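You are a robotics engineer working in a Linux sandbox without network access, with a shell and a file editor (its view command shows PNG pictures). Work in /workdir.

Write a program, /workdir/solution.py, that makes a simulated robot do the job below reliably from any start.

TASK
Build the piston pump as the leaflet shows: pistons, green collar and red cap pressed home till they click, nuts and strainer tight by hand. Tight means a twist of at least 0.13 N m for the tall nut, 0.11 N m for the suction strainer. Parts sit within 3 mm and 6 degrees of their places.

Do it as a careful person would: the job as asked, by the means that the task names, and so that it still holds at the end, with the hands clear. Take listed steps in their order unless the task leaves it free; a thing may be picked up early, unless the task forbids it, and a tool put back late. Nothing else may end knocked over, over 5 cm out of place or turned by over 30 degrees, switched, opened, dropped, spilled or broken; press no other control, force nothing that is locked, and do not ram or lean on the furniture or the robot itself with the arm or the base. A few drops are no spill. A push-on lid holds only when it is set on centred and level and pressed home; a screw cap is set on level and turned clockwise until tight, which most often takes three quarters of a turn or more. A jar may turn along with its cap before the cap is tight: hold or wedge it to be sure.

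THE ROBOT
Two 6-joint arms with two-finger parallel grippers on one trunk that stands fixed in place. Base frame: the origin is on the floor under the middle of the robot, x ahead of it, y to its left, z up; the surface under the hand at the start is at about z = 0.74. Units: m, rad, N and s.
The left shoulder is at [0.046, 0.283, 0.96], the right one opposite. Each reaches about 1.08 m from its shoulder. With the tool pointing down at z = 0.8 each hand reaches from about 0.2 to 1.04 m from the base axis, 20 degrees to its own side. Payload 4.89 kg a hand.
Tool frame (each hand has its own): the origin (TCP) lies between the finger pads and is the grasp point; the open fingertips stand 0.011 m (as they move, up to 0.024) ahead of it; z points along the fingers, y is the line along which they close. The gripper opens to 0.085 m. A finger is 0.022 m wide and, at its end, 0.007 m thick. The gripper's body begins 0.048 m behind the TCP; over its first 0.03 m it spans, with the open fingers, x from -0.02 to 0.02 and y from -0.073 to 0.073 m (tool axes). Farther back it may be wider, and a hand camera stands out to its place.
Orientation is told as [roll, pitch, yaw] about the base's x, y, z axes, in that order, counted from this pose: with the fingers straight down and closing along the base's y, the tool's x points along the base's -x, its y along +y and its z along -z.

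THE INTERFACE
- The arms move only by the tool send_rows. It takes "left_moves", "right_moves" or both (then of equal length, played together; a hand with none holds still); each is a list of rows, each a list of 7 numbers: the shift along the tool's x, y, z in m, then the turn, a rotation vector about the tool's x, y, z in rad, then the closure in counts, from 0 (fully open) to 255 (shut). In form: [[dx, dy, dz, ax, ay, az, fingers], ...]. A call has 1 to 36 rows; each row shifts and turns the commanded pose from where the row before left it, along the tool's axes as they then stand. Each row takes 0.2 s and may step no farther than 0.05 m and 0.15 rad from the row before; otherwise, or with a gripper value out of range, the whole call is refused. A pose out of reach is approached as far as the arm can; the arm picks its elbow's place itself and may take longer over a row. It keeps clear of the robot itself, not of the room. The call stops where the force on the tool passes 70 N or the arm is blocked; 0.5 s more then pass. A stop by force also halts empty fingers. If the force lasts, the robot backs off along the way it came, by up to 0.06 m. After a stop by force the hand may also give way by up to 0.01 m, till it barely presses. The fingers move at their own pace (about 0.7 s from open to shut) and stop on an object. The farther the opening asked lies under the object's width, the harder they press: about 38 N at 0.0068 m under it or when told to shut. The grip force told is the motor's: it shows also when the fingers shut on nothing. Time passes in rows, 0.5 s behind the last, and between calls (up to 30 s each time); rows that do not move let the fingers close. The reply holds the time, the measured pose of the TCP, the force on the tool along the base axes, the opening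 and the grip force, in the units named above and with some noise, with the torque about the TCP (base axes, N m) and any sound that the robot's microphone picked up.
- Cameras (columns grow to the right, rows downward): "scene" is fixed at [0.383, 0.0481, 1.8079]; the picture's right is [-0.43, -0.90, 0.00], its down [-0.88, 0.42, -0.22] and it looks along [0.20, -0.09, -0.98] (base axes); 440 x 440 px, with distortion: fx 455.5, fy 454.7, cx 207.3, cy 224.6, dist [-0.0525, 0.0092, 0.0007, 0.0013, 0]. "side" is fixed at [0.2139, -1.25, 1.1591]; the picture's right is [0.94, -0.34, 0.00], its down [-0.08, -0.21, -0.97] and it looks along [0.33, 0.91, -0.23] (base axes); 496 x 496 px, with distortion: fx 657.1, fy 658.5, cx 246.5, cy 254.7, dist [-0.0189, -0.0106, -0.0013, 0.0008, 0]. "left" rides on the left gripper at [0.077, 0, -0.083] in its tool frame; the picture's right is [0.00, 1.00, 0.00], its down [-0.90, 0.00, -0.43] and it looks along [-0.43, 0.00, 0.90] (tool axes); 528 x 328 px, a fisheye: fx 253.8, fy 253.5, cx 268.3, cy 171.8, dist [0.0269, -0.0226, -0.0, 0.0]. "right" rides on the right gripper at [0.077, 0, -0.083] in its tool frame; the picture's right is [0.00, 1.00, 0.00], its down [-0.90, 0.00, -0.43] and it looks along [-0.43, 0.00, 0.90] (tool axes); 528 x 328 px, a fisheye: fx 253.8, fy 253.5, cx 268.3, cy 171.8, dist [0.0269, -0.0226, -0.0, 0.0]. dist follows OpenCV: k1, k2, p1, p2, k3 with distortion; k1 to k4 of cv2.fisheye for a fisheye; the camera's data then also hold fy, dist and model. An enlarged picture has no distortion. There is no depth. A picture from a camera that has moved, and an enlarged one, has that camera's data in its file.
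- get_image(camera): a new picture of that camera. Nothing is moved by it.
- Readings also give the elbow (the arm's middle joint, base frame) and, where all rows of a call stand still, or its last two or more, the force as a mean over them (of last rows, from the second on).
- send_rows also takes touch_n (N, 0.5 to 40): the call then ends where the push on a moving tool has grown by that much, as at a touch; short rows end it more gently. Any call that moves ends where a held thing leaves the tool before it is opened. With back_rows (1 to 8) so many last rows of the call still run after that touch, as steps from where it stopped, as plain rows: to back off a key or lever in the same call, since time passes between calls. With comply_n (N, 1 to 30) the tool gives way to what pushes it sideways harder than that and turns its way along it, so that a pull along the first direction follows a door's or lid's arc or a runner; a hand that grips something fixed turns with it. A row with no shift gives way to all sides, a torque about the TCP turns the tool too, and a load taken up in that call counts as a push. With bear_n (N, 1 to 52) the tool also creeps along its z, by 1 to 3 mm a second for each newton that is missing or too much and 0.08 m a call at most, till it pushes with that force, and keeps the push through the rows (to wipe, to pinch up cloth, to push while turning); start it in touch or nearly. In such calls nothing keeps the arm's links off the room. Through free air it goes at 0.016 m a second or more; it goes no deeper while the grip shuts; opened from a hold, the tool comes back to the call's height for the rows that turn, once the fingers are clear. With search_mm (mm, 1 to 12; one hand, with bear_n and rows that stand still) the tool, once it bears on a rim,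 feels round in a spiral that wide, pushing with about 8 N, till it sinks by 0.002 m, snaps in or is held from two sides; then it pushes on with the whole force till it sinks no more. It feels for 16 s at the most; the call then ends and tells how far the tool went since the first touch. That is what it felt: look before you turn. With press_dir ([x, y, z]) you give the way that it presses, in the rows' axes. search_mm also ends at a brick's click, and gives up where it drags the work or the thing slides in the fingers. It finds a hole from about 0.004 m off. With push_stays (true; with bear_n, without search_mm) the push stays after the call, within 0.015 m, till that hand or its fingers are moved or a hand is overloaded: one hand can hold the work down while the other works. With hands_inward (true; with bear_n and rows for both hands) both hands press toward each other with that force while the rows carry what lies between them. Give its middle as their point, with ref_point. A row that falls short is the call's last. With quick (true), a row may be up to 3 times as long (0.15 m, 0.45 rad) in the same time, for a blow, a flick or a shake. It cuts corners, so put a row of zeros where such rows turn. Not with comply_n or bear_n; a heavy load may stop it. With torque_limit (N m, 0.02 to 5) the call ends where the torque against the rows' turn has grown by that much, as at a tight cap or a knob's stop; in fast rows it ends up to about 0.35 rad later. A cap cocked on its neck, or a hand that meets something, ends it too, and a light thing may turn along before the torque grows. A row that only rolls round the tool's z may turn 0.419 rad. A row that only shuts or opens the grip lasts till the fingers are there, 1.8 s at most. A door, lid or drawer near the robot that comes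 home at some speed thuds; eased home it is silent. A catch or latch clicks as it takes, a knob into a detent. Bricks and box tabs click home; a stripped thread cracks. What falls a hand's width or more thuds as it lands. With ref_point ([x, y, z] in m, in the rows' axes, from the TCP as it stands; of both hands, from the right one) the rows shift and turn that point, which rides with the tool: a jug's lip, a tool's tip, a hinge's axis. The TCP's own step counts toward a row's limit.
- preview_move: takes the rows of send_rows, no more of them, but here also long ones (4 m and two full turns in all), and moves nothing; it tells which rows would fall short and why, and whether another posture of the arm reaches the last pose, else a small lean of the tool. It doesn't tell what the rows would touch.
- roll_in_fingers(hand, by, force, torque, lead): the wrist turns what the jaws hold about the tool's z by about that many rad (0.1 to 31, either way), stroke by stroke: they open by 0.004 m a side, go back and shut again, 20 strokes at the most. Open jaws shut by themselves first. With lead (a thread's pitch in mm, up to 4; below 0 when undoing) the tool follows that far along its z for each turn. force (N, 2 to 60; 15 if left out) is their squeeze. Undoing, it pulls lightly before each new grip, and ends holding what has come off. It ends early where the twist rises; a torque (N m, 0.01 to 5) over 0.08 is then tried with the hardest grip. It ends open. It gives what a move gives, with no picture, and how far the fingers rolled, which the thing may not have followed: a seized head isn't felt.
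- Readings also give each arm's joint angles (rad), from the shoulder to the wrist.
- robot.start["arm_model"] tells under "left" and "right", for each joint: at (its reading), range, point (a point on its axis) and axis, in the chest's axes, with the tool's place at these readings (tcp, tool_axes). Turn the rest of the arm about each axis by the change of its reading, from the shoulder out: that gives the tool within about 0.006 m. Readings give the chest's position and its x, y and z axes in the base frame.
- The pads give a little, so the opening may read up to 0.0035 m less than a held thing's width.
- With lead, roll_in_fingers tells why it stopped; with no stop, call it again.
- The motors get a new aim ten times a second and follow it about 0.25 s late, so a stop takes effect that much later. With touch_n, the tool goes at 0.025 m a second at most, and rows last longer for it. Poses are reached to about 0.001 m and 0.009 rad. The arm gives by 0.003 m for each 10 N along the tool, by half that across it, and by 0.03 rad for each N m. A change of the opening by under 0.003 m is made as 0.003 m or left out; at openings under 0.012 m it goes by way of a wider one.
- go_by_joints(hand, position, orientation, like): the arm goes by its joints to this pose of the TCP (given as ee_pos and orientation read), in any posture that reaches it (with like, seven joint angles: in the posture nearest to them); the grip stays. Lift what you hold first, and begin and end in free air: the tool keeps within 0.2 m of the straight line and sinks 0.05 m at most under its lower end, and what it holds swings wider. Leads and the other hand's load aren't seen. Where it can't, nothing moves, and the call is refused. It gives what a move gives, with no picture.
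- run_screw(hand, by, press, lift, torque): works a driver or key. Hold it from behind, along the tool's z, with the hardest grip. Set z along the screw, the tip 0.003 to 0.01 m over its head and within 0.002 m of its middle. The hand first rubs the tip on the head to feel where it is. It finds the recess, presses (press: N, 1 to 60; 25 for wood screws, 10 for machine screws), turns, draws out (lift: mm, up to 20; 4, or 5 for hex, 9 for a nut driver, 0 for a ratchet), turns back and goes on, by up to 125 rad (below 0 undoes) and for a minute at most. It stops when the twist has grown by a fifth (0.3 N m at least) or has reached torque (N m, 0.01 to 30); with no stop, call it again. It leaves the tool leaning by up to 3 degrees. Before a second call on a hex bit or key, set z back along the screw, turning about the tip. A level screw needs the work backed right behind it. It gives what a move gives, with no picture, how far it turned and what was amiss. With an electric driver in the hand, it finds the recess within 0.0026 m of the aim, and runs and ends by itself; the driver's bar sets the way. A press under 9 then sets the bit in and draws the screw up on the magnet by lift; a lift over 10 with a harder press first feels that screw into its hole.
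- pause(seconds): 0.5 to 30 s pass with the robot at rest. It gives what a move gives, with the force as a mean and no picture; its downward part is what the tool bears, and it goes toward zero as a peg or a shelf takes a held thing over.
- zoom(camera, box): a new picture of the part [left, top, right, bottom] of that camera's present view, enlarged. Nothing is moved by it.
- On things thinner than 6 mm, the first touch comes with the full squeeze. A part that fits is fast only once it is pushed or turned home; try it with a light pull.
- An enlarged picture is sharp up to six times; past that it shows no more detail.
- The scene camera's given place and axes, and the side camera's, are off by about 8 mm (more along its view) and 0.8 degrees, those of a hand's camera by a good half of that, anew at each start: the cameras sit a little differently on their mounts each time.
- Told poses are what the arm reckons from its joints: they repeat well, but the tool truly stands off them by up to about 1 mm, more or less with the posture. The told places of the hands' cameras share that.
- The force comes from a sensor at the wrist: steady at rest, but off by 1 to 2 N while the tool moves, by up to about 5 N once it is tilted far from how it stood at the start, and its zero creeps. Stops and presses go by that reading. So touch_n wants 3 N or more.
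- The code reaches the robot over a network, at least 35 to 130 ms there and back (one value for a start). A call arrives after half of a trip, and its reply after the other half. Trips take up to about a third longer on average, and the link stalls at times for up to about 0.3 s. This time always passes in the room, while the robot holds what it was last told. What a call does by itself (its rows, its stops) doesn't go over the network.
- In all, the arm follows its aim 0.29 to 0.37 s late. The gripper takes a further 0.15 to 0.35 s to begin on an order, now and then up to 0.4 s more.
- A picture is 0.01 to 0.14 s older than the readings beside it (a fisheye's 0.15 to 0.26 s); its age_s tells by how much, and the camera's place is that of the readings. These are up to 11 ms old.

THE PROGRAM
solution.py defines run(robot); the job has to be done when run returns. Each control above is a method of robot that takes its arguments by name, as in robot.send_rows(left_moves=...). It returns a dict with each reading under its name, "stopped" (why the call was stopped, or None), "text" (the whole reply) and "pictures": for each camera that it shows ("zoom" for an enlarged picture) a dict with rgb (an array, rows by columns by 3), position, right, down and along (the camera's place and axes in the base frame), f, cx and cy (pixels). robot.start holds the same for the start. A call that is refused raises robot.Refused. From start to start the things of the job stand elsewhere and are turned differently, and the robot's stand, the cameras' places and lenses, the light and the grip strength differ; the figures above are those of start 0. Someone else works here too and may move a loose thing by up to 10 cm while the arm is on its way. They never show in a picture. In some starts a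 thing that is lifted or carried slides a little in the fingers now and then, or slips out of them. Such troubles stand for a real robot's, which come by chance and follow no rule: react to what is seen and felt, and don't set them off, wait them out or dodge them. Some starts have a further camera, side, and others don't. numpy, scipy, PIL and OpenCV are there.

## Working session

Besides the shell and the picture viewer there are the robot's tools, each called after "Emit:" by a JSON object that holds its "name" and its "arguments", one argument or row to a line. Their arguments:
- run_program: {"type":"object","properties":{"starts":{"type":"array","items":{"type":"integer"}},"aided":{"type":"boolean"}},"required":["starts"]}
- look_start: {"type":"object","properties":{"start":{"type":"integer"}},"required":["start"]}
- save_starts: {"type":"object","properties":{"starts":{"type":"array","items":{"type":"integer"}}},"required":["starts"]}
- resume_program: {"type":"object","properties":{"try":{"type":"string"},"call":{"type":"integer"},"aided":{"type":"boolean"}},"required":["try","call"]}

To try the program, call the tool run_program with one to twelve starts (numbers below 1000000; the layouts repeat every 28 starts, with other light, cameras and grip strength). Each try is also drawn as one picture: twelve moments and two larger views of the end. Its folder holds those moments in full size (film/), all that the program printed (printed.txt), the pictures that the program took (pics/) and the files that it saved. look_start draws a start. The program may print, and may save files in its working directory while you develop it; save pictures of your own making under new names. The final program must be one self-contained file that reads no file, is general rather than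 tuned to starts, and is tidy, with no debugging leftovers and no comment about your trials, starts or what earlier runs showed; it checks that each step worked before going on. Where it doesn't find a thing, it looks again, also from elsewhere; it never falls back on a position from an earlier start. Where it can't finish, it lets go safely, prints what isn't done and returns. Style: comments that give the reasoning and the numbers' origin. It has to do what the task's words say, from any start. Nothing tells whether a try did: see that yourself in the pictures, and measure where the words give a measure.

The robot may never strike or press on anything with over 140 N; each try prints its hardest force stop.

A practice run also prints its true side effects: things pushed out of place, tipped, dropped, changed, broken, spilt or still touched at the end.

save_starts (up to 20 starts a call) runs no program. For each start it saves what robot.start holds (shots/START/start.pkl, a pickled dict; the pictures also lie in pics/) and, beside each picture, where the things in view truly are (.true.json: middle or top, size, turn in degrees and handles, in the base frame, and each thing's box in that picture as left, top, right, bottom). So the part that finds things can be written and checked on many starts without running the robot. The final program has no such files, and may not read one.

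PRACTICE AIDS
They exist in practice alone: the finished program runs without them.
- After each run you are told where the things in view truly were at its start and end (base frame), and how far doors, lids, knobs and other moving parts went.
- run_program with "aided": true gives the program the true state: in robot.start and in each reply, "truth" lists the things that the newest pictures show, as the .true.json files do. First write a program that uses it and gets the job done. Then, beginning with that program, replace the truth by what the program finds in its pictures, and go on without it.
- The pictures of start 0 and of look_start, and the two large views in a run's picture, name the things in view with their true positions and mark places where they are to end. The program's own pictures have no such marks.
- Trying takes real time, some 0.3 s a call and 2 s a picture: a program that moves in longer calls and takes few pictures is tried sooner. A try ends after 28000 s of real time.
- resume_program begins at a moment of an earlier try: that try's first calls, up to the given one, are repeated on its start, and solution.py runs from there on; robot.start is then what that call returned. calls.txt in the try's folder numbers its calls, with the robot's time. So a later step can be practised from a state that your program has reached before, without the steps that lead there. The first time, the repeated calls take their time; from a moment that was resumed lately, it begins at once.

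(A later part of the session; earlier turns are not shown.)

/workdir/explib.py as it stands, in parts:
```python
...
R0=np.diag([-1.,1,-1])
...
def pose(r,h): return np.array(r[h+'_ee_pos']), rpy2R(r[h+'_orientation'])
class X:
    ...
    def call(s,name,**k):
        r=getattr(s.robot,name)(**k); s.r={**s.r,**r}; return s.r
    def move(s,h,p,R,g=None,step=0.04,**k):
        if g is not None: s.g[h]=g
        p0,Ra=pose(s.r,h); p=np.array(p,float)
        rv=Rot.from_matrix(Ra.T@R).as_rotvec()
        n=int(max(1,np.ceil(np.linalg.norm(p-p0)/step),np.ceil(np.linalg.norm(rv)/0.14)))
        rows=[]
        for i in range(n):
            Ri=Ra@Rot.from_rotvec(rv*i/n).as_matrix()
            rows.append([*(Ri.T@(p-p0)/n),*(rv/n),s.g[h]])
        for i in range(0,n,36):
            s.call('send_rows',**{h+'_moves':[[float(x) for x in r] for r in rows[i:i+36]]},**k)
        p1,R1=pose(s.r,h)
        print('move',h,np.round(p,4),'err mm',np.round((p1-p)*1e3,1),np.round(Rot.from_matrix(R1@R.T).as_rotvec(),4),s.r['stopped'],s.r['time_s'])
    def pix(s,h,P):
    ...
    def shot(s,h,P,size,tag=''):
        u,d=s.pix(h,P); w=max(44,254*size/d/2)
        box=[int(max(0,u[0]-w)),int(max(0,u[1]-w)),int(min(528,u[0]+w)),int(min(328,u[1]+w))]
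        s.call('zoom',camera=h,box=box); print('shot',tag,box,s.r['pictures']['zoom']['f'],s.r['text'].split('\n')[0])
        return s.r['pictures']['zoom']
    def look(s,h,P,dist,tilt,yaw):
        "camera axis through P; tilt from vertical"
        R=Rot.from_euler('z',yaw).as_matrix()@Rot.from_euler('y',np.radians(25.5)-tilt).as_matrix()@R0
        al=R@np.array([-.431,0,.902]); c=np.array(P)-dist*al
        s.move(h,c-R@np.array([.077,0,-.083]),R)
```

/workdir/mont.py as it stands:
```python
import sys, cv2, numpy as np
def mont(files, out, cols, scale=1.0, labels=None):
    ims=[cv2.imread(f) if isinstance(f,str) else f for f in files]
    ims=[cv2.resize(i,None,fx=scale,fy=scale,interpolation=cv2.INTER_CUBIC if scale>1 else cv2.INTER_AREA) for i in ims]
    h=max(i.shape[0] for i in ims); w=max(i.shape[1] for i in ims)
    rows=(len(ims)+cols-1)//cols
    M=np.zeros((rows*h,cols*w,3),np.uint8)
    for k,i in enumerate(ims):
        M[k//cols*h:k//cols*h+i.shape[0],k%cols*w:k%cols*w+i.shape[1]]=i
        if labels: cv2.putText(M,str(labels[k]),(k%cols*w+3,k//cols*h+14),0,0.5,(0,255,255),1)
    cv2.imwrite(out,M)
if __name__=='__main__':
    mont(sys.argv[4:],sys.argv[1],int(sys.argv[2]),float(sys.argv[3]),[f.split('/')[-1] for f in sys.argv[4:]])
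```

View /workdir/v/a.png

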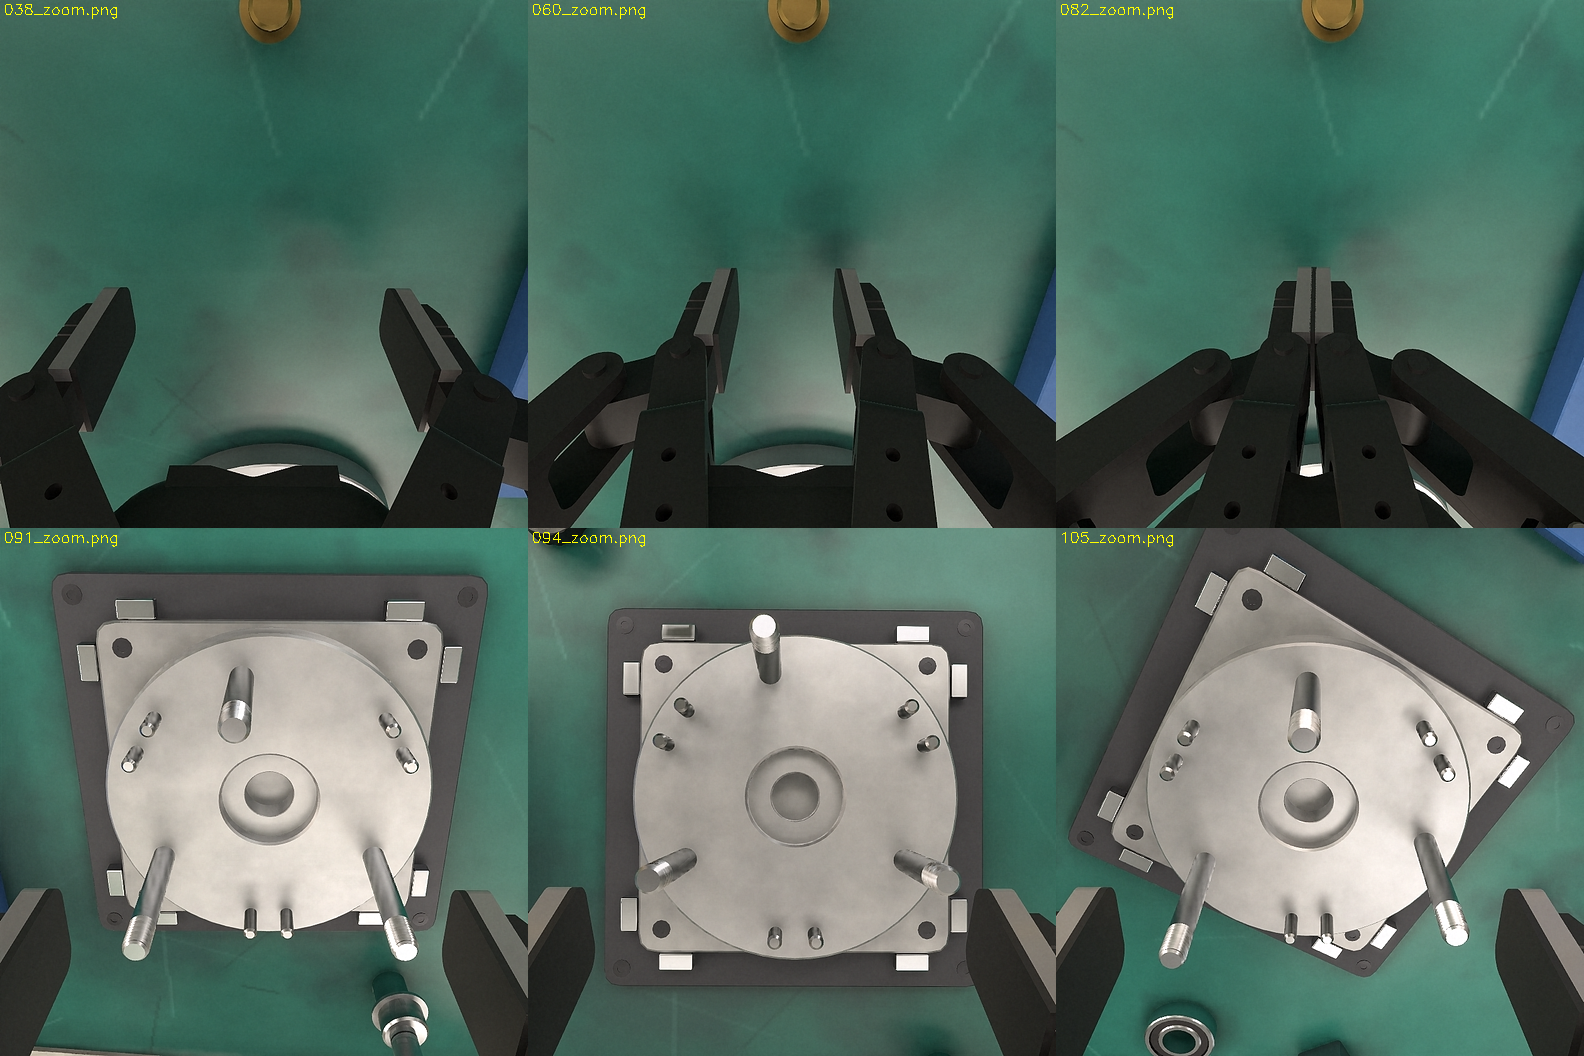

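```bash
cd /workdir; cat > pg.py <<'E'
"offline photogrammetry"
import json,cv2,numpy as np,glob
from scipy.spatial.transform import Rotation as Rot
from scipy.ndimage import map_coordinates
np.set_printoptions(suppress=True,linewidth=160,precision=2)
class V:
    def __init__(s,f,cam=None):
        d=json.load(open(f.replace('.png','.json'))); s.d=d; s.name=f; s.cam=cam
        s.bgr=cv2.imread(f); s.im=cv2.GaussianBlur(s.bgr.astype(np.float32),(0,0),0.7)
        s.p0=np.array(d['position']); A=np.array([d['right'],d['down'],d['along']]).T
        u,_,vt=np.linalg.svd(A); s.A0=u@vt; s.f=d['f']; s.c=np.array([d['cx'],d['cy']]); s.set(np.zeros(6))
    def set(s,k): s.p=s.p0+s.A0@k[:3]; s.A=s.A0@Rot.from_rotvec(k[3:6]).as_matrix(); return s
    def proj(s,P):
        q=(np.asarray(P)-s.p)@s.A; return s.c+s.f*q[...,:2]/q[...,2:]
    def ray(s,u):
        d=s.A@np.r_[(np.array(u)-s.c)/s.f,1]; return d/np.linalg.norm(d)
    def onz(s,u,z):
        d=s.ray(u); return s.p+d*(z-s.p[2])/d[2]
def tri(obs):
    A=np.zeros((3,3)); b=np.zeros(3)
    for v,u in obs:
        d=v.ray(u); M=np.eye(3)-np.outer(d,d); A+=M; b+=M@v.p
    return np.linalg.solve(A,b)
def circ(x,y,z,r,n=40):
    a=np.arange(n)*2*np.pi/n
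    return np.c_[x+r*np.cos(a),y+r*np.sin(a),np.full(n,z)],np.c_[-np.sin(a),np.cos(a),np.zeros(n)]
def line(a,b,n=8):
    a=np.array(a,float);b=np.array(b,float); t=(np.arange(n)+.5)[:,None]/n
    return a+(b-a)*t,np.tile((b-a)/np.linalg.norm(b-a),(n,1))
def sil(x,y,z0,z1,r,eye,n=8):
    d=eye[:2]-[x,y]; D=np.linalg.norm(d); a=np.arctan2(d[1],d[0]); b=np.arccos(min(r/D,1))
    return cat([line([x+r*np.cos(a+s*b),y+r*np.sin(a+s*b),z0],[x+r*np.cos(a+s*b),y+r*np.sin(a+s*b),z1],n) for s in(1,-1)])
def cat(l): return np.vstack([a[0] for a in l]),np.vstack([a[1] for a in l])
def search(v,P,T,rng):
    u=v.proj(P); t=v.proj(P+T*1e-4)-u; t/=np.linalg.norm(t,axis=1)[:,None]+1e-12; n=np.c_[t[:,1],-t[:,0]]
    s=np.arange(-rng-1,rng+1.01,.5); 
    g=0
    for o in(-1,0,1):
        q=(u[:,None]+n[:,None]*s[None,:,None]+o*t[:,None]).astype(np.float32)
        g=g+cv2.remap(v.im,q[...,0],q[...,1],cv2.INTER_CUBIC,borderMode=cv2.BORDER_REPLICATE)/3
    G=np.linalg.norm(g[:,2:]-g[:,:-2],axis=2); s=s[1:-1]
    pk=(G[:,1:-1]>=G[:,:-2])&(G[:,1:-1]>G[:,2:])
    sc=np.where(pk,G[:,1:-1]*np.exp(-.5*(s[1:-1]/rng)**2),0); k=sc.argmax(1)+1; i=np.arange(len(k))
    a,b,c=G[i,k-1],G[i,k],G[i,k+1]; off=s[k]+.25*(a-c)/np.minimum(a-2*b+c,-1e-6)
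    ok=(sc.max(1)>4)&(u.min(1)>3)&(u[:,0]<v.im.shape[1]-4)&(u[:,1]<v.im.shape[0]-4)
    return u+n*np.where(ok,off,0)[:,None],n,ok*np.minimum(b/20,1)
def fit(views,model,x,free,rngs=(10,8,6,4,3,3,2,2,2),verbose=True):
    "x: dict of params; model(x,v)->P,T (may set v)"
    x=dict(x)
    for rng in rngs:
        M=[]
        for v in views:
            P,T=model(x,v)[:2]; M.append(search(v,P,T,rng))
        def res(x): return np.concatenate([((v.proj(model(x,v)[0])-m[0])*m[1]).sum(1) for v,m in zip(views,M)])
        w0=np.concatenate([m[2] for m in M]); r=res(x)
        J=np.array([(res({**x,k:x[k]+1e-5})-r)/1e-5 for k in free]).T
        d=np.zeros(len(free))
        for it in range(8):
            e=r+J@d; w=w0/(1+(e/(rng/4))**2)**2
            H=J.T@(J*w[:,None])+np.eye(len(free))*1e3; d=-np.linalg.solve(H,J.T@(w*r))
        for k,dk in zip(free,d): x[k]+=dk
    e=r+J@d
    if verbose: print('inl',((abs(e)<1)&(w0>0)).mean().round(2),'med',np.median(abs(e[w0>0])).round(2))
    return x
def draw(v,P,scale=2,crop=None):
    im=cv2.resize(v.bgr,None,fx=scale,fy=scale,interpolation=cv2.INTER_CUBIC)
    for u in (v.proj(P)+.5)*scale-.5: cv2.circle(im,(int(u[0]*16),int(u[1]*16)),12,(0,0,255),-1,cv2.LINE_AA,4)
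    return im
E
python3 - <<'E'
from pg import *
P='runs/008_start2/pics/'
a,b=V(P+'091_zoom.png'),V(P+'094_zoom.png')
pa=[(122,649),(417,649),(235,728),(135,948),(405,950),(148,731),(128,766),(393,731),(412,767),(250,933),(287,933),(269,799),(269,792)]
pb=[(663,664),(927,665),(764,629),(649,880),(945,881),(680,705),(661,741),(911,706),(931,742),(774,942),(815,942),(795,796),(795,795)]
for u,w in zip(pa,pb):
    q=(tri([(a,np.array(u)-[0,528]),(b,np.array(w)-[528,528])])-[.585,-.17,0.74])*1e3
    print(q,np.hypot(*q[:2]).round(1),np.degrees(np.arctan2(q[1],q[0])).round(1))
E
```

```text
[-59.68 -58.64  16.09] 83.7 -135.5
[-59.53  61.03  15.73] 85.3 134.3
[-52.59  -9.17  94.51] 53.4 -170.1
[ 25.96 -45.07  95.66] 52.0 -60.1
[25.94 46.98 96.98] 53.7 61.1
[-35.96 -44.32  48.62] 57.1 -129.1
[-21.81 -52.6   48.26] 56.9 -112.5
[-35.78  46.84  48.37] 58.9 127.4
[-21.53  55.01  48.89] 59.1 111.4
[57.4  -7.37 49.48] 57.9 -7.3
[57.35  8.86 49.59] 58.0 8.8
[-0.03  0.99 32.44] 1.0 91.8
[-0.44  1.03 26.33] 1.1 113.3
```

```bash
cd /workdir; cat > g1.py <<'E'
from pg import *
from mont import mont
L=sorted(glob.glob('runs/008_start2/pics/*zoom.png'))[7:]
views=[V(f,'r' if i<9 else 'l') for i,f in enumerate(L)]
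x=dict(hs=.060,hz=.016,hr=.004,R=.070,zt=.033,sr=.0215,ir=.011,iz=.025,stR=.053,stz=.096,str=.005,stt=.004,dx=.0575,dy=.008,dz=.049,dt=.002,dr=.003,a3=np.radians(190),pl=.09,pz=.010,fl=.071)
geo=list(x)
for c in 'rl':
    x.update({c+k:0. for k in '012345'}); x.update({c+'x':.585,c+'y':-.169,c+'z':.74,c+'a':0.})
def model(x,v):
    c=v.cam; v.set(np.array([x[c+k] for k in '012345']))
    R=Rot.from_euler('z',x[c+'a']).as_matrix(); t=np.array([x[c+'x'],x[c+'y'],x[c+'z']]); eye=R.T@(v.p-t)
    l=[circ(sx*x['hs'],sy*x['hs'],x['hz'],x['hr'],16) for sx in(1,-1) for sy in(1,-1)]
    l+=[circ(0,0,x['zt'],x['R'],80),circ(0,0,x['zt'],x['sr'],40),circ(0,0,x['iz'],x['ir'],30)]
    for a in(np.pi/3,-np.pi/3,x['a3']):
        p=x['stR']*np.array([np.cos(a),np.sin(a)]); l+=[circ(*p,x['stz'],x['stt'],16),sil(*p,.045,.08,x['str'],eye)]
    for a in(0,2*np.pi/3,-2*np.pi/3):
        for s in(1,-1):
            p=(Rot.from_euler('z',a).as_matrix()@[x['dx'],s*x['dy'],0])[:2]; l+=[circ(*p,x['dz'],x['dt'],8),sil(*p,.036,.047,x['dr'],eye,3)]
    for k in range(4):
        Q=Rot.from_euler('z',k*np.pi/2).as_matrix()
        l+=[line(Q@[x['pl'],-.08,x['pz']],Q@[x['pl'],.08,x['pz']],10),line(Q@[x['fl'],.03,x['hz']],Q@[x['fl'],.048,x['hz']],3),line(Q@[x['fl'],-.03,x['hz']],Q@[x['fl'],-.048,x['hz']],3)]
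    P,T=cat(l); return P@R.T+t,T@R.T
cal=[k for k in x if k not in geo]
x=fit(views,model,x,cal,(10,8,6,4))
x=fit(views,model,x,cal+[k for k in geo if k!='hz'],(5,4,3,3,2,2,2))
print({k:round(float(v)*1e3,2) for k,v in x.items()})
mont([draw(views[i],model(x,views[i])[0],2) for i in(1,2)],'v/a.png',2)
import pickle; pickle.dump(x,open('g1.pkl','wb'))
for v in views:
    y=fit([v],model,x,[v.cam+k for k in 'xyza'],(2,2),False); print(v.name[-12:-9],[round((y[v.cam+k]-x[v.cam+k])*1e3,2) for k in 'xyza'])
E
time python3 g1.py
```

```text
inl 0.39 med 1.25
inl 0.84 med 0.25
{'hs': 62.16, 'hz': 16.0, 'hr': 4.14, 'R': 70.15, 'zt': 34.79, 'sr': 22.21, 'ir': 11.19, 'iz': 27.37, 'stR': 55.1, 'stz': 99.77, 'str': 4.88, 'stt': 4.47, 'dx': 59.65, 'dy': 8.51, 'dz': 50.82, 'dt': 1.97, 'dr': 2.96, 'a3': 3351.61, 'pl': 91.3, 'pz': 8.09, 'fl': 72.22, 'r0': 1.66, 'r1': 2.28, 'r2': -9.0, 'r3': 13.33, 'r4': 5.88, 'r5': -1.87, 'rx': 584.02, 'ry': -165.78, 'rz': 739.71, 'ra': -2.76, 'l0': 1.69, 'l1': 1.92, 'l2': 7.57, 'l3': 3.23, 'l4': -5.45, 'l5': 1.41, 'lx': 586.59, 'ly': -164.74, 'lz': 737.86, 'la': -1.7}
091 [np.float64(-0.12), np.float64(-0.11), np.float64(-0.13), np.float64(0.25)]
094 [np.float64(0.03), np.float64(0.01), np.float64(0.09), np.float64(0.43)]
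098 [np.float64(-0.12), np.float64(0.1), np.float64(0.06), np.float64(-0.24)]
101 [np.float64(0.13), np.float64(0.04), np.float64(-0.05), np.float64(0.09)]
105 [np.float64(-0.08), np.float64(0.0), np.float64(0.06), np.float64(-0.09)]
108 [np.float64(0.01), np.float64(-0.06), np.float64(-0.01), np.float64(0.13)]
112 [np.float64(0.08), np.float64(0.0), np.float64(0.06), np.float64(-0.22)]
115 [np.float64(-0.13), np.float64(0.0), np.float64(-0.09), np.float64(-0.38)]
119 [np.float64(0.13), np.float64(-0.03), np.float64(-0.1), np.float64(0.01)]
125 [np.float64(0.0), np.float64(-0.06), np.float64(-0.0), np.float64(0.07)]
128 [np.float64(-0.07), np.float64(-0.1), np.float64(-0.13), np.float64(0.61)]
132 [np.float64(-0.07), np.float64(0.01), np.float64(0.14), np.float64(-0.05)]
135 [np.float64(-0.04), np.float64(0.09), np.float64(0.07), np.float64(-0.02)]
138 [np.float64(-0.04), np.float64(0.02), np.float64(-0.03), np.float64(-0.01)]
142 [np.float64(0.32), np.float64(0.04), np.float64(-0.24), np.float64(0.25)]
145 [np.float64(-0.15), np.float64(0.07), np.float64(0.0), np.float64(-0.09)]
149 [np.float64(0.04), np.float64(-0.07), np.float64(-0.07), np.float64(-0.39)]
152 [np.float64(0.14), np.float64(0.09), np.float64(-0.25), np.float64(-0.18)]
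real	0m9.982s
user	0m11.127s
sys	0m0.165s
```

View /workdir/v/a.png

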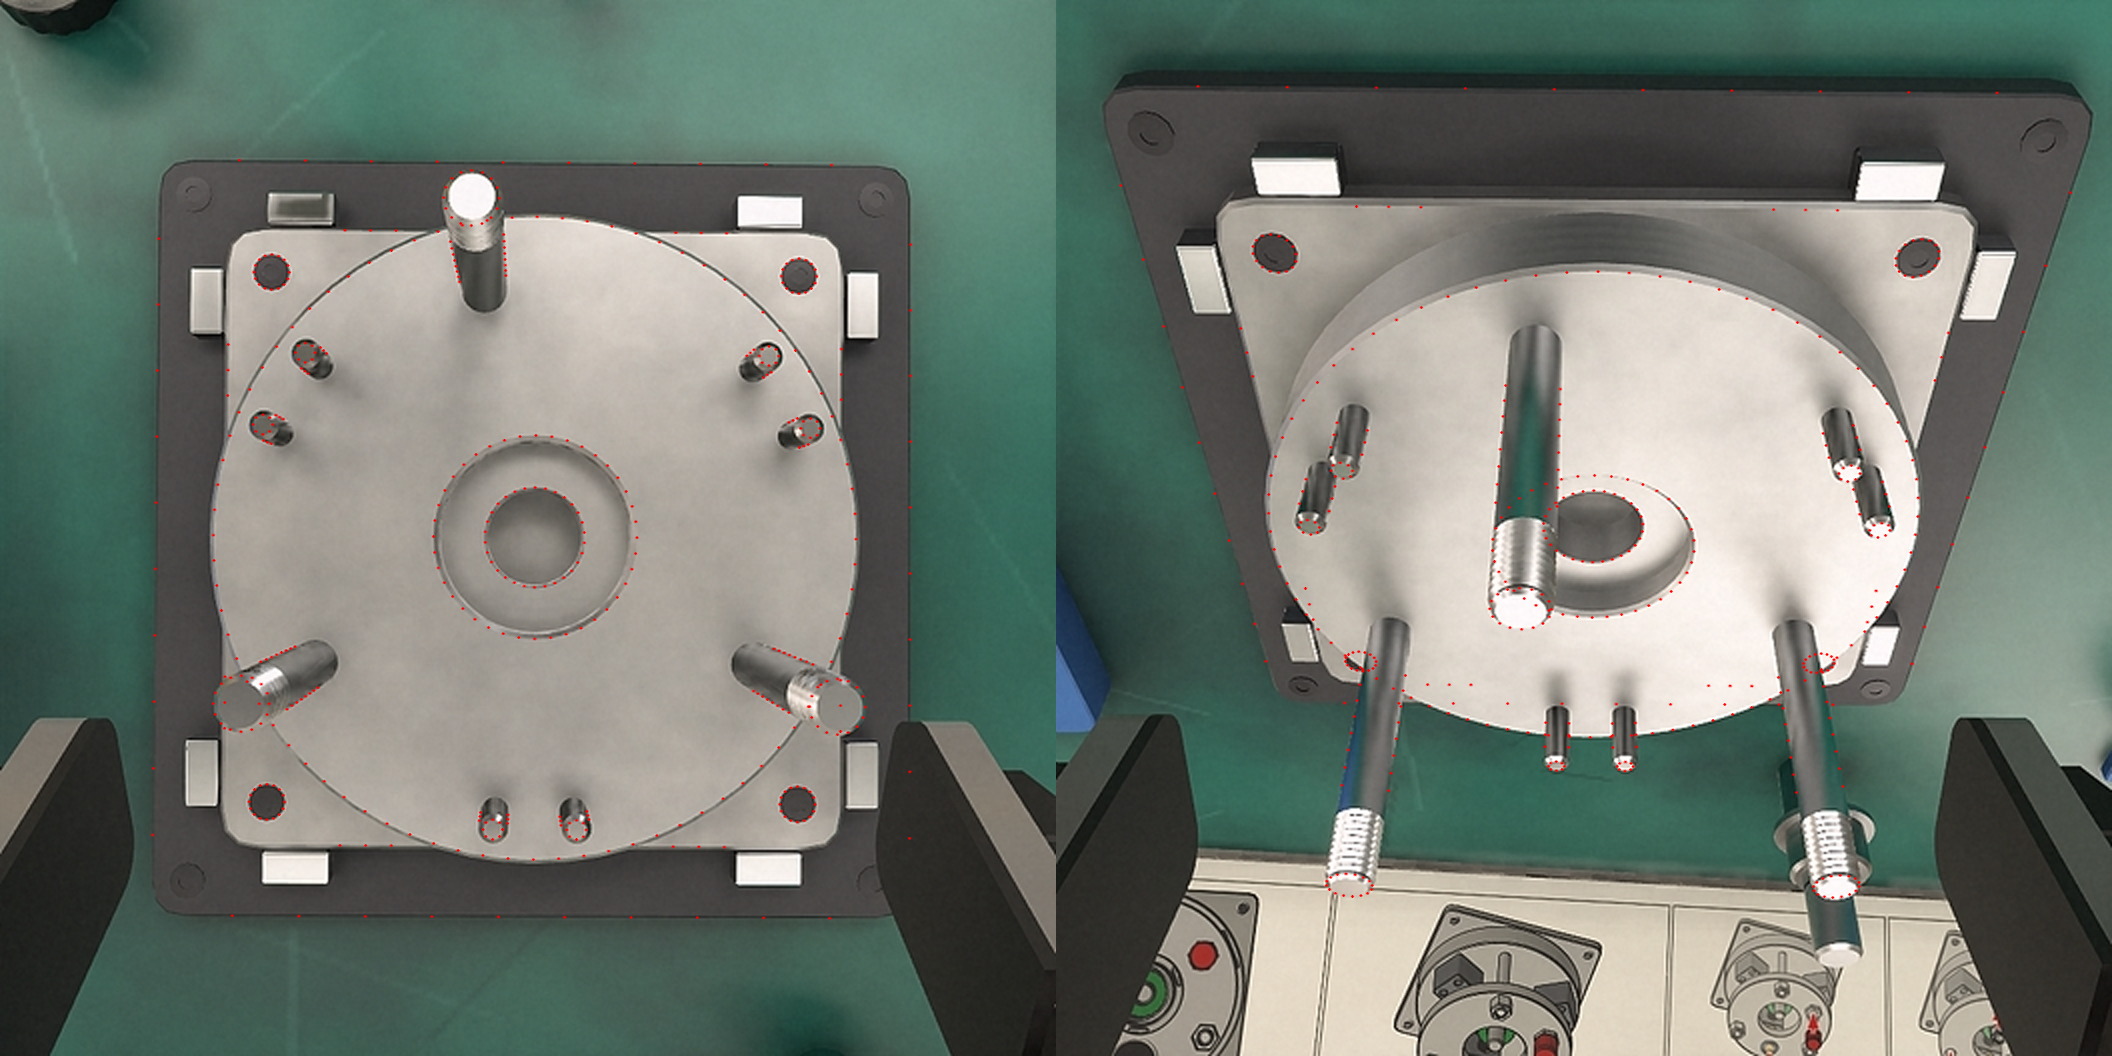

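```bash
cd /workdir; cat > g2.py <<'E'
from pg import *
from mont import mont
import pickle
X=pickle.load(open('g1.pkl','rb'))
K={c:np.array([X[c+k] for k in '012345']) for c in 'rl'}
def vs(run,ns,c): return [V(f'runs/{run}_start2/pics/{n:03d}_zoom.png').set(K[c]) for n in ns]
def lathe(name,views,pix,ztop,circles,sils=(),extra=None):
    "circles: (r,z,side,dx,dy) mm; side 0 all, 1 near half, -1 far half"
    c=views[0].onz(pix,.7385+ztop/1e3)
    x=dict(x=c[0],y=c[1])
    for i,k in enumerate(circles): x[f'r{i}']=k[0]/1e3; x[f'z{i}']=k[1]/1e3
    for i,k in enumerate(sils): x[f's{i}']=k[0]/1e3
    x['ex']=x['ey']=0.
    if extra: x.update(extra)
    z0=.7385 if views[0].name[5:8]=='006' or name=='collar' else .7397
    c0=c.copy()
    def model(x,v):
        l=[]
        for i,k in enumerate(circles):
            e=len(k)>3
            P,T=circ(x['x']+e*x['ex'],x['y']+e*x['ey'],z0+x[f'z{i}'],x[f'r{i}'],48)
            d=(v.p-c0)[:2]; 
            if k[2] and np.linalg.norm(d)>.04:
                m=(np.c_[T[:,1],-T[:,0]]@d)*k[2]>0; P,T=P[m],T[m]
            l.append((P,T))
        for i,k in enumerate(sils):
            e=len(k)>3
            if np.linalg.norm((v.p-c0)[:2])>.04: l.append(sil(x['x']+e*x['ex'],x['y']+e*x['ey'],z0+k[1]/1e3,z0+k[2]/1e3,x[f's{i}'],v.p))
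        return cat(l)
    x=fit(views,model,x,['x','y'],(12,8,6),False)
    x=fit(views,model,x,list(x),(6,4,3,3,2,2))
    print(name,np.array([x['x'],x['y'],x['ex'],x['ey']])*1e3,[(round(float(x[f'r{i}'])*1e3,1),round(float(x[f'z{i}'])*1e3,1)) for i in range(len(circles))],[round(float(x[f's{i}'])*1e3,1) for i in range(len(sils))])
    v=views[1]; im=draw(v,model(x,v)[0],1); return im
if __name__=='__main__':
  o=[]
  o+=[lathe('main',vs('006',(19,21,24),'l'),(267,264),12,[(20.3,12,0),(18,12,0),(12,12,0),(10.1,12,0),(21,0,1)],[(21,1,11)])]
  o+=[lathe('cam',vs('006',(27,29,31),'l'),(270,263),14,[(18.4,14,0),(17,14,0),(14,14,0),(12.5,14,0),(19,0,1)],[(19,1,13)])]
  o+=[lathe('shaft',vs('007',(3,6,8),'r'),(238,272),64,[(5.7,64,0),(7,62.7,1),(15.5,22,1,1),(11.3,36,1,1),(12.4,35,1,1),(10,0,1),(7,44,1)],[(7,46,62),(10,3,14),(12.4,24,34,1)],dict(ex=.0005,ey=.003))]
  o+=[lathe('tube',vs('007',(12,14,16),'r'),(244,267),30,[(3.9,30,0),(5,29,1),(7.5,22,1),(7.5,8,1),(5,0.5,1)],[(7.5,9,21),(5,24,28)])]
  o+=[lathe('cap',vs('007',(37,39,42),'r'),(347,342),15,[(9,15,0),(10,14,1),(10,0,1)],[(10,2,12)])]
  o+=[lathe('strainer',vs('007',(46,48,50),'r'),(353,358),35,[(16.2,35,0),(17,34,1),(17,31,1),(16.5,10,1),(17,0,1)],[(16.3,12,29),(17,1,9)])]
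  o+=[lathe('collar',vs('007',(54,56,58),'l'),(410,373),9,[(16,9,0),(8,9,0),(7.1,8,-1),(16.5,0,1)],[(16.7,1,7)])]
  o+=[lathe('ring',vs('007',(20,22,25),'r'),(260,275),12,[(65.3,12,0),(27.3,12,0),(66,0,1),(27,0,-1)])]
  mont(o,'v/a.png',4,.9)
E
time python3 g2.py
```

```text
inl 0.58 med 0.41
main [571.37  20.7    0.     0.  ] [(20.1, 12.8), (17.9, 12.8), (12.2, 12.9), (9.9, 12.8), (21.3, 1.9)] [20.3]
inl 0.7 med 0.37
cam [491.96 149.65   0.     0.  ] [(18.5, 13.8), (17.1, 13.7), (13.8, 13.8), (12.5, 13.8), (18.9, -0.6)] [19.0]
inl 0.36 med 0.49
shaft [718.97 -92.99   0.39   3.06] [(5.8, 63.6), (7.0, 63.4), (15.1, 21.7), (11.3, 36.8), (12.4, 35.1), (10.1, 1.1), (6.6, 43.2)] [7.4, 10.2, 13.1]
inl 0.67 med 0.28
tube [ 469.61 -556.78    0.      0.  ] [(4.0, 30.5), (5.1, 29.5), (7.5, 22.5), (8.0, 9.0), (4.7, 1.1)] [7.5, 5.1]
inl 0.54 med 0.49
cap [ 417.16 -450.87    0.      0.  ] [(8.8, 14.4), (9.9, 15.0), (10.0, 0.9)] [10.0]
inl 0.24 med 0.82
strainer [ 444.02 -283.36    0.      0.  ] [(16.7, 35.7), (17.0, 33.8), (17.3, 31.6), (17.1, 11.7), (17.4, 0.3)] [16.9, 17.0]
inl 0.38 med 0.68
collar [428.57 134.33   0.     0.  ] [(16.0, 8.3), (8.1, 8.4), (7.1, 7.7), (16.7, 0.2)] [16.4]
inl 0.44 med 0.39
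ring [ 728.3  -549.59    0.      0.  ] [(65.7, 11.3), (27.1, 11.7), (66.3, -0.1), (28.2, 0.6)] []
real	0m1.845s
user	0m1.934s
sys	0m0.064s
```

View /workdir/v/a.png

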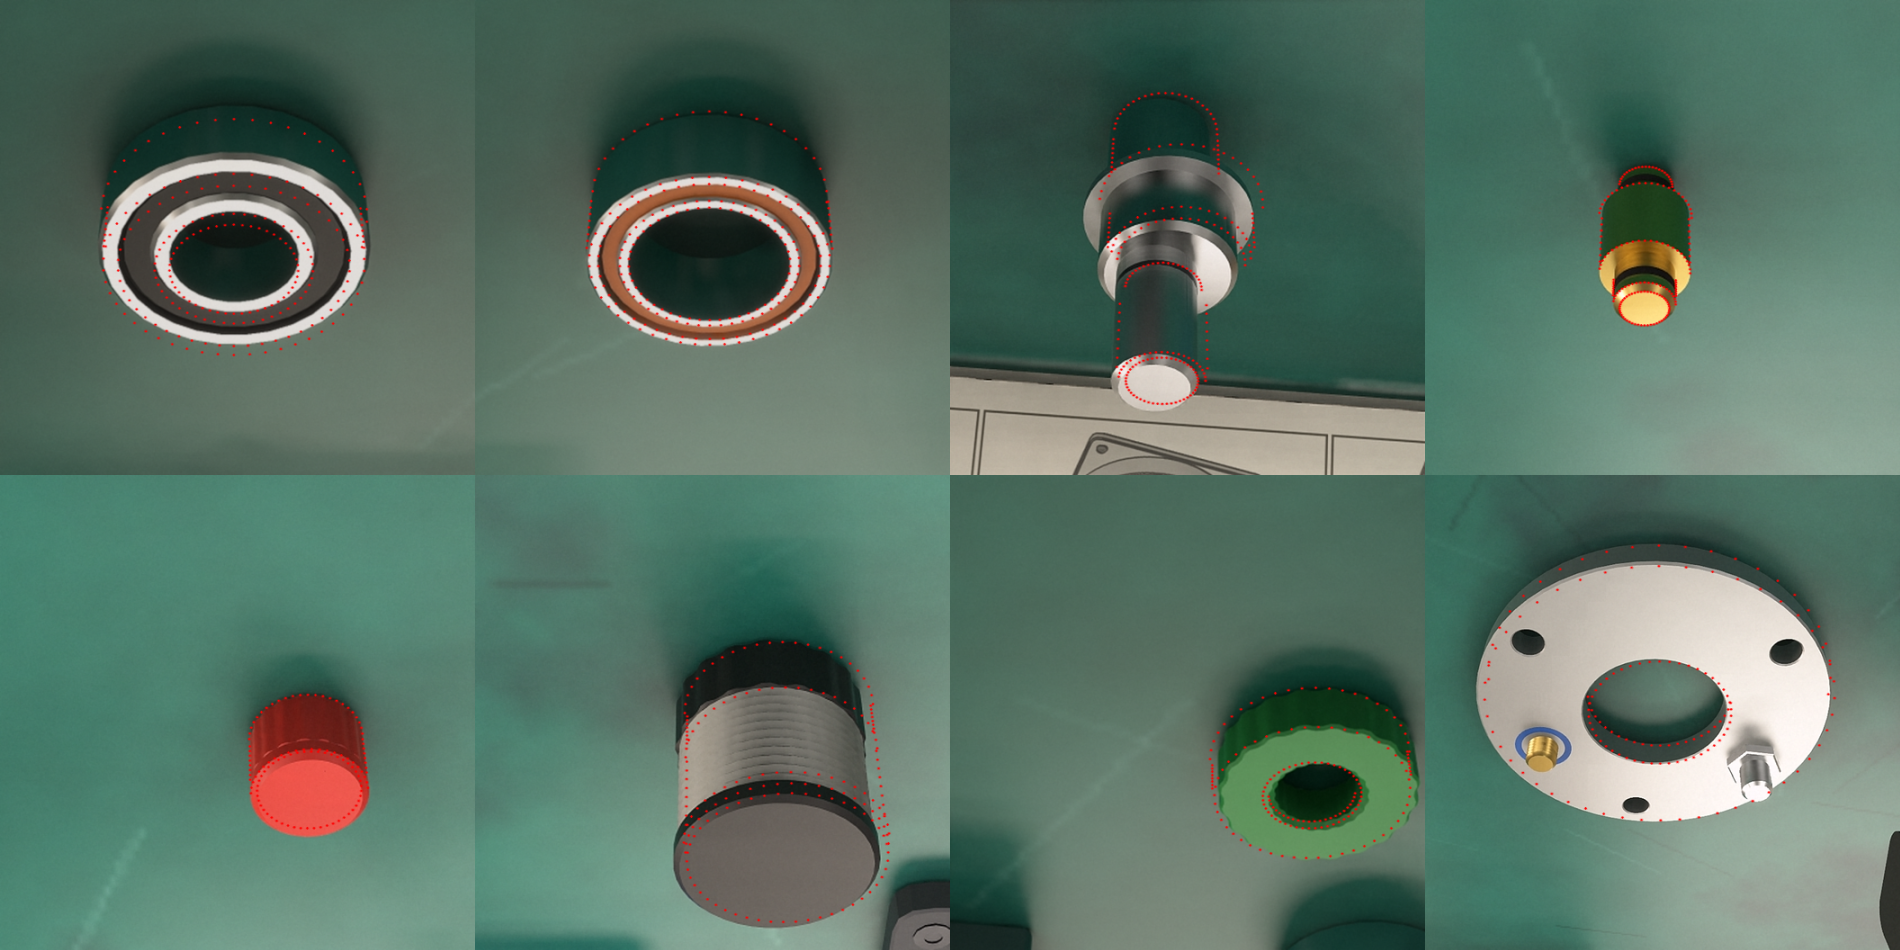

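```bash
cd /workdir; sed -i "s/^        print('move'/        if np.linalg.norm(p1-p)>.003: print('move'/; s/; print('shot',tag,box.*$//" explib.py; cat > main.py <<'E'
def run(robot):
    x=X(robot)
    x.move('left',[0.5,0.3,1.05],R0)
    idx=[]
    def go(h,n,P,sz,vw):
        for tilt,yaw,d in vw:
            x.look(h,P,d,np.radians(tilt),np.radians(yaw)); x.call('pause',seconds=.5); x.shot(h,P,sz,n); idx.append(n)
        x.move(h,pose(x.r,h)[0]*[1,1,0]+[0,0,.93],R0)
    std=lambda y,d=.21:((0,0,d),(25.5,0,d),(25.5,y,d),(55,y,.25))
    go('right','shaft',[.72,-.091,.772],.08,((0,0,.24),(25.5,0,.24),(25.5,-70,.24),(55,-90,.25)))
    go('right','ring',[.727,-.55,.752],.15,std(70,.24))
    go('right','tray',[.6,-.38,.756],.17,std(70,.24))
    go('right','nut',[.602,-.425,.762],.05,std(70))
    go('right','tube',[.471,-.556,.755],.05,std(90))
    go('right','cap',[.418,-.45,.748],.05,std(90))
    go('right','strainer',[.445,-.282,.758],.06,std(90))
    x.move('right',[0.5,-0.55,1.0],R0)
    go('left','collar',[.427,.134,.745],.05,std(-90))
    go('left','main',[.569,.02,.748],.06,std(-70))
    go('left','el',[.475,.002,.755],.06,((0,0,.21),(25.5,0,.21),(25.5,-70,.21),(55,-40,.25)))
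    go('left','rack',[.69,.07,.758],.15,((0,0,.21),(25.5,0,.21),(25.5,-70,.21),(55,-70,.25)))
    go('left','piston',[.685,.07,.758],.04,((0,0,.21),(25.5,0,.19),(25.5,-70,.19),(55,-70,.25)))
    x.look('left',[.83,-.2,.82],.33,np.radians(50),0); x.call('pause',seconds=.5)
    x.call('get_image',camera='left')
    print(idx)
    for P in ([.79,-.31,.78],[.79,-.22,.78],[.84,-.07,.85],[.84,-.14,.85],[.84,-.22,.85]): x.shot('left',P,.14)
    x.call('zoom',camera='side',box=[100,100,496,496])
E
cat explib.py main.py > solution.py
```

```text
(no output)
```

Emit:
{"name": "run_program", "arguments": {
  "starts": [2],
  "aided": true
}}

```text
start 2: the program ran to its end; ended at 197 s after 167 calls; force stops 0; side effects: none; picture: runs/009_start2/film.png
truly, at the start (base frame, m): main bearing middle [0.569, 0.02, 0.746], turned 134.0 degrees; camshaft middle [0.72, -0.091, 0.772], turned 71.0 degrees; cam bearing middle [0.49, 0.149, 0.747], turned -120.0 degrees; pump element middle [0.475, 0.002, 0.753], turned 147.0 degrees; transfer tube middle [0.471, -0.556, 0.755], turned 55.0 degrees; pump element middle [0.617, 0.105, 0.753], turned -178.0 degrees; transfer tube middle [0.432, -0.153, 0.755], turned 174.0 degrees; pump element middle [0.488, 0.067, 0.753], turned 174.0 degrees; transfer tube middle [0.516, -0.406, 0.755], turned -56.0 degrees; collector ring middle [0.727, -0.55, 0.755], turned -159.0 degrees; sprung piston middle [0.685, 0.116, 0.758], turned -90.0 degrees; tall nut middle [0.568, -0.331, 0.767], turned -94.0 degrees; sprung piston middle [0.685, 0.07, 0.758], turned -90.0 degrees; tall nut middle [0.602, -0.425, 0.762], turned -82.0 degrees; sprung piston middle [0.685, 0.024, 0.758], turned -90.0 degrees; tall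 nut middle [0.594, -0.386, 0.762], turned -110.0 degrees
truly, at the end (base frame, m): main bearing middle [0.569, 0.02, 0.746], turned 134.0 degrees; camshaft middle [0.72, -0.091, 0.772], turned 71.0 degrees; cam bearing middle [0.49, 0.149, 0.747], turned -120.0 degrees; pump element middle [0.475, 0.002, 0.753], turned 147.0 degrees; transfer tube middle [0.471, -0.556, 0.755], turned 55.0 degrees; pump element middle [0.617, 0.105, 0.753], turned -178.0 degrees; transfer tube middle [0.432, -0.153, 0.755], turned 174.0 degrees; pump element middle [0.488, 0.067, 0.753], turned 174.0 degrees; transfer tube middle [0.516, -0.406, 0.755], turned -56.0 degrees; collector ring middle [0.727, -0.55, 0.755], turned -159.0 degrees; sprung piston middle [0.685, 0.116, 0.758], turned -90.0 degrees; tall nut middle [0.568, -0.331, 0.767], turned -94.0 degrees; sprung piston middle [0.685, 0.07, 0.758], turned -90.0 degrees; tall nut middle [0.602, -0.425, 0.762], turned -82.0 degrees; sprung piston middle [0.685, 0.024, 0.758], turned -90.0 degrees; tall nut middle [0.594, -0.386, 0.762], turned -110.0 degrees
['shaft', 'shaft', 'shaft', 'shaft', 'ring', 'ring', 'ring', 'ring', 'tray', 'tray', 'tray', 'tray', 'nut', 'nut', 'nut', 'nut', 'tube', 'tube', 'tube', 'tube', 'cap', 'cap', 'cap', 'cap', 'strainer', 'strainer', 'strainer', 'strainer', 'collar', 'collar', 'collar', 'collar', 'main', 'main', 'main', 'main', 'el', 'el', 'el', 'el', 'rack', 'rack', 'rack', 'rack', 'piston', 'piston', 'piston', 'piston']
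```

```bash
cd /workdir; P=runs/009_start2/pics; L=($(ls $P/*zoom.png)); echo ${#L[@]}; python3 mont.py v/a.png 3 1 ${L[@]:48:6}
```

```text
54
```

View /workdir/v/a.png

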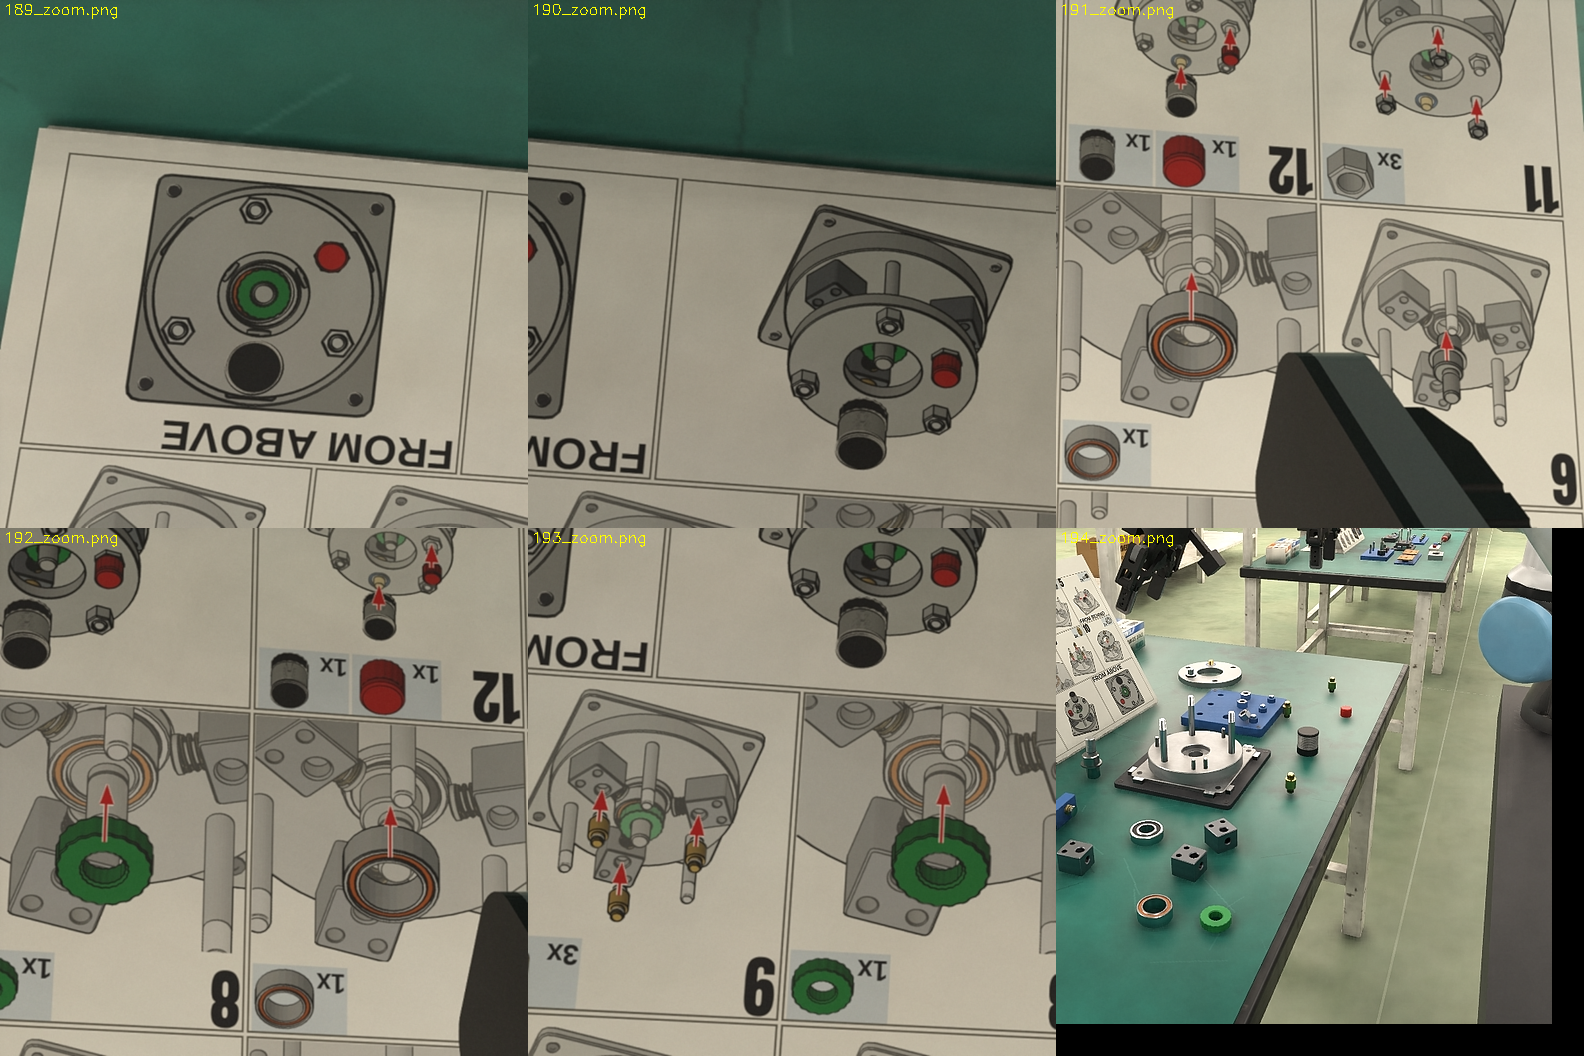

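```bash
cd /workdir; cat > g3.py <<'E'
from g2 import *
import g2
L=sorted(glob.glob('runs/009_start2/pics/*zoom.png'))
N=['shaft','ring','tray','nut','tube','cap','strainer','collar','main','el','rack','piston']
VW={n:[V(f).set(K['r' if i<7 else 'l']) for f in L[4*i:4*i+4]] for i,n in enumerate(N)}
def lathe(name,xy,circles,sils=(),extra=None,show=3):
    views=VW[name]; z0=.7397 if N.index(name)<7 else .7385
    x=dict(x=xy[0],y=xy[1],ex=0.,ey=0.); c0=np.r_[xy,0]
    for i,k in enumerate(circles): x[f'r{i}']=k[0]/1e3; x[f'z{i}']=k[1]/1e3
    for i,k in enumerate(sils): x[f's{i}']=k[0]/1e3
    if extra: x.update(extra)
    def model(x,v):
        l=[]; d=(v.p-c0)[:2]; obl=np.linalg.norm(d)>.04
        for i,k in enumerate(circles):
            e=len(k)>3
            P,T=circ(x['x']+e*x['ex'],x['y']+e*x['ey'],z0+x[f'z{i}'],x[f'r{i}'],48)
            if k[2] and obl: m=(np.c_[T[:,1],-T[:,0]]@d)*k[2]>0; P,T=P[m],T[m]
            if obl or k[1]>circles[0][1]-3 or e: l.append((P,T))
        for i,k in enumerate(sils):
            e=len(k)>3
            if obl: l.append(sil(x['x']+e*x['ex'],x['y']+e*x['ey'],z0+k[1]/1e3,z0+k[2]/1e3,x[f's{i}'],v.p))
        return cat(l)
    x=fit(views,model,x,['x','y'],(16,12,8,6),False)
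    x=fit(views,model,x,list(x),(8,6,4,3,3,2,2))
    print(name,np.array([x['x'],x['y'],x['ex'],x['ey']])*1e3,[(round(float(x[f'r{i}'])*1e3,1),round(float(x[f'z{i}'])*1e3,1)) for i in range(len(circles))],[round(float(x[f's{i}'])*1e3,1) for i in range(len(sils))])
    v=views[show]; return draw(v,model(x,v)[0],1)
if __name__=='__main__':
  o=[]
  o+=[lathe('main',(.5705,.0207),[(20.3,12,0),(18,12,0),(12,12,0),(10.1,12,0),(21,0,1)],[(21,1,11)])]
  o+=[lathe('shaft',(.7195,-.0935),[(5.7,64,0),(7,62.7,1),(15.5,22,1,1),(11.3,36,1,1),(12.4,35,1,1),(10,0,1),(7,44,1),(15.5,20,1,1)],[(7,46,62),(10,3,14),(12.4,24,34,1)],dict(ex=.001,ey=.0028))]
  o+=[lathe('tube',(.4696,-.5568),[(3.9,30,0),(5,29,1),(7.5,22.5,1),(7.5,7.5,1),(5,0.5,1)],[(7.5,9,21),(5,24,28)])]
  o+=[lathe('cap',(.4172,-.4509),[(9,15,0),(10,14,1),(10,0,1)],[(10,2,12)])]
  o+=[lathe('strainer',(.445,-.284),[(16.2,36,0),(17,35,1),(17,32,1),(16.5,12,1),(17,0,1)],[(16.3,12,29),(17,1,9)])]
  o+=[lathe('collar',(.4286,.1343),[(16,9,0),(8,9,0),(7.1,8,-1),(16.5,0,1)],[(16.7,1,7)])]
  o+=[lathe('ring',(.7275,-.55),[(65.3,12,0),(27.3,12,0),(66,0,1),(27,0,-1)],show=1)]
  o+=[VW['piston'][3].bgr]
  mont(o,'v/a.png',4,.9)
E
time python3 g3.py
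```

```text
inl 0.76 med 0.26
main [571.    20.48   0.     0.  ] [(20.2, 12.4), (17.9, 12.3), (12.3, 12.4), (10.0, 12.4), (20.7, 0.4)] [20.0]
inl 0.65 med 0.35
shaft [718.88 -94.09   0.4    1.93] [(5.8, 65.3), (7.1, 64.2), (15.5, 25.3), (11.3, 35.7), (12.5, 34.9), (9.9, 1.5), (7.2, 44.4), (15.5, 25.2)] [7.0, 9.9, 12.0]
inl 0.83 med 0.28
tube [ 469.21 -556.7     0.      0.  ] [(4.0, 31.1), (5.1, 30.1), (7.5, 23.1), (7.5, 8.8), (5.1, 1.1)] [7.5, 5.1]
inl 0.78 med 0.21
cap [ 417.69 -451.36    0.      0.  ] [(10.0, 15.5), (10.0, 15.5), (10.0, 1.4)] [10.0]
inl 0.7 med 0.49
strainer [ 442.75 -284.64    0.      0.  ] [(17.0, 37.8), (17.0, 34.8), (17.0, 34.8), (16.4, 12.8), (16.6, 0.8)] [16.5, 16.6]
inl 0.6 med 0.67
collar [428.25 135.62   0.     0.  ] [(16.1, 8.2), (8.2, 8.7), (7.3, 7.5), (16.5, 0.5)] [16.5]
inl 0.83 med 0.21
ring [ 726.   -550.66    0.      0.  ] [(66.1, 12.2), (27.0, 12.6), (66.1, 1.9), (27.0, 2.2)] []
real	0m3.092s
user	0m2.776s
sys	0m0.317s
```

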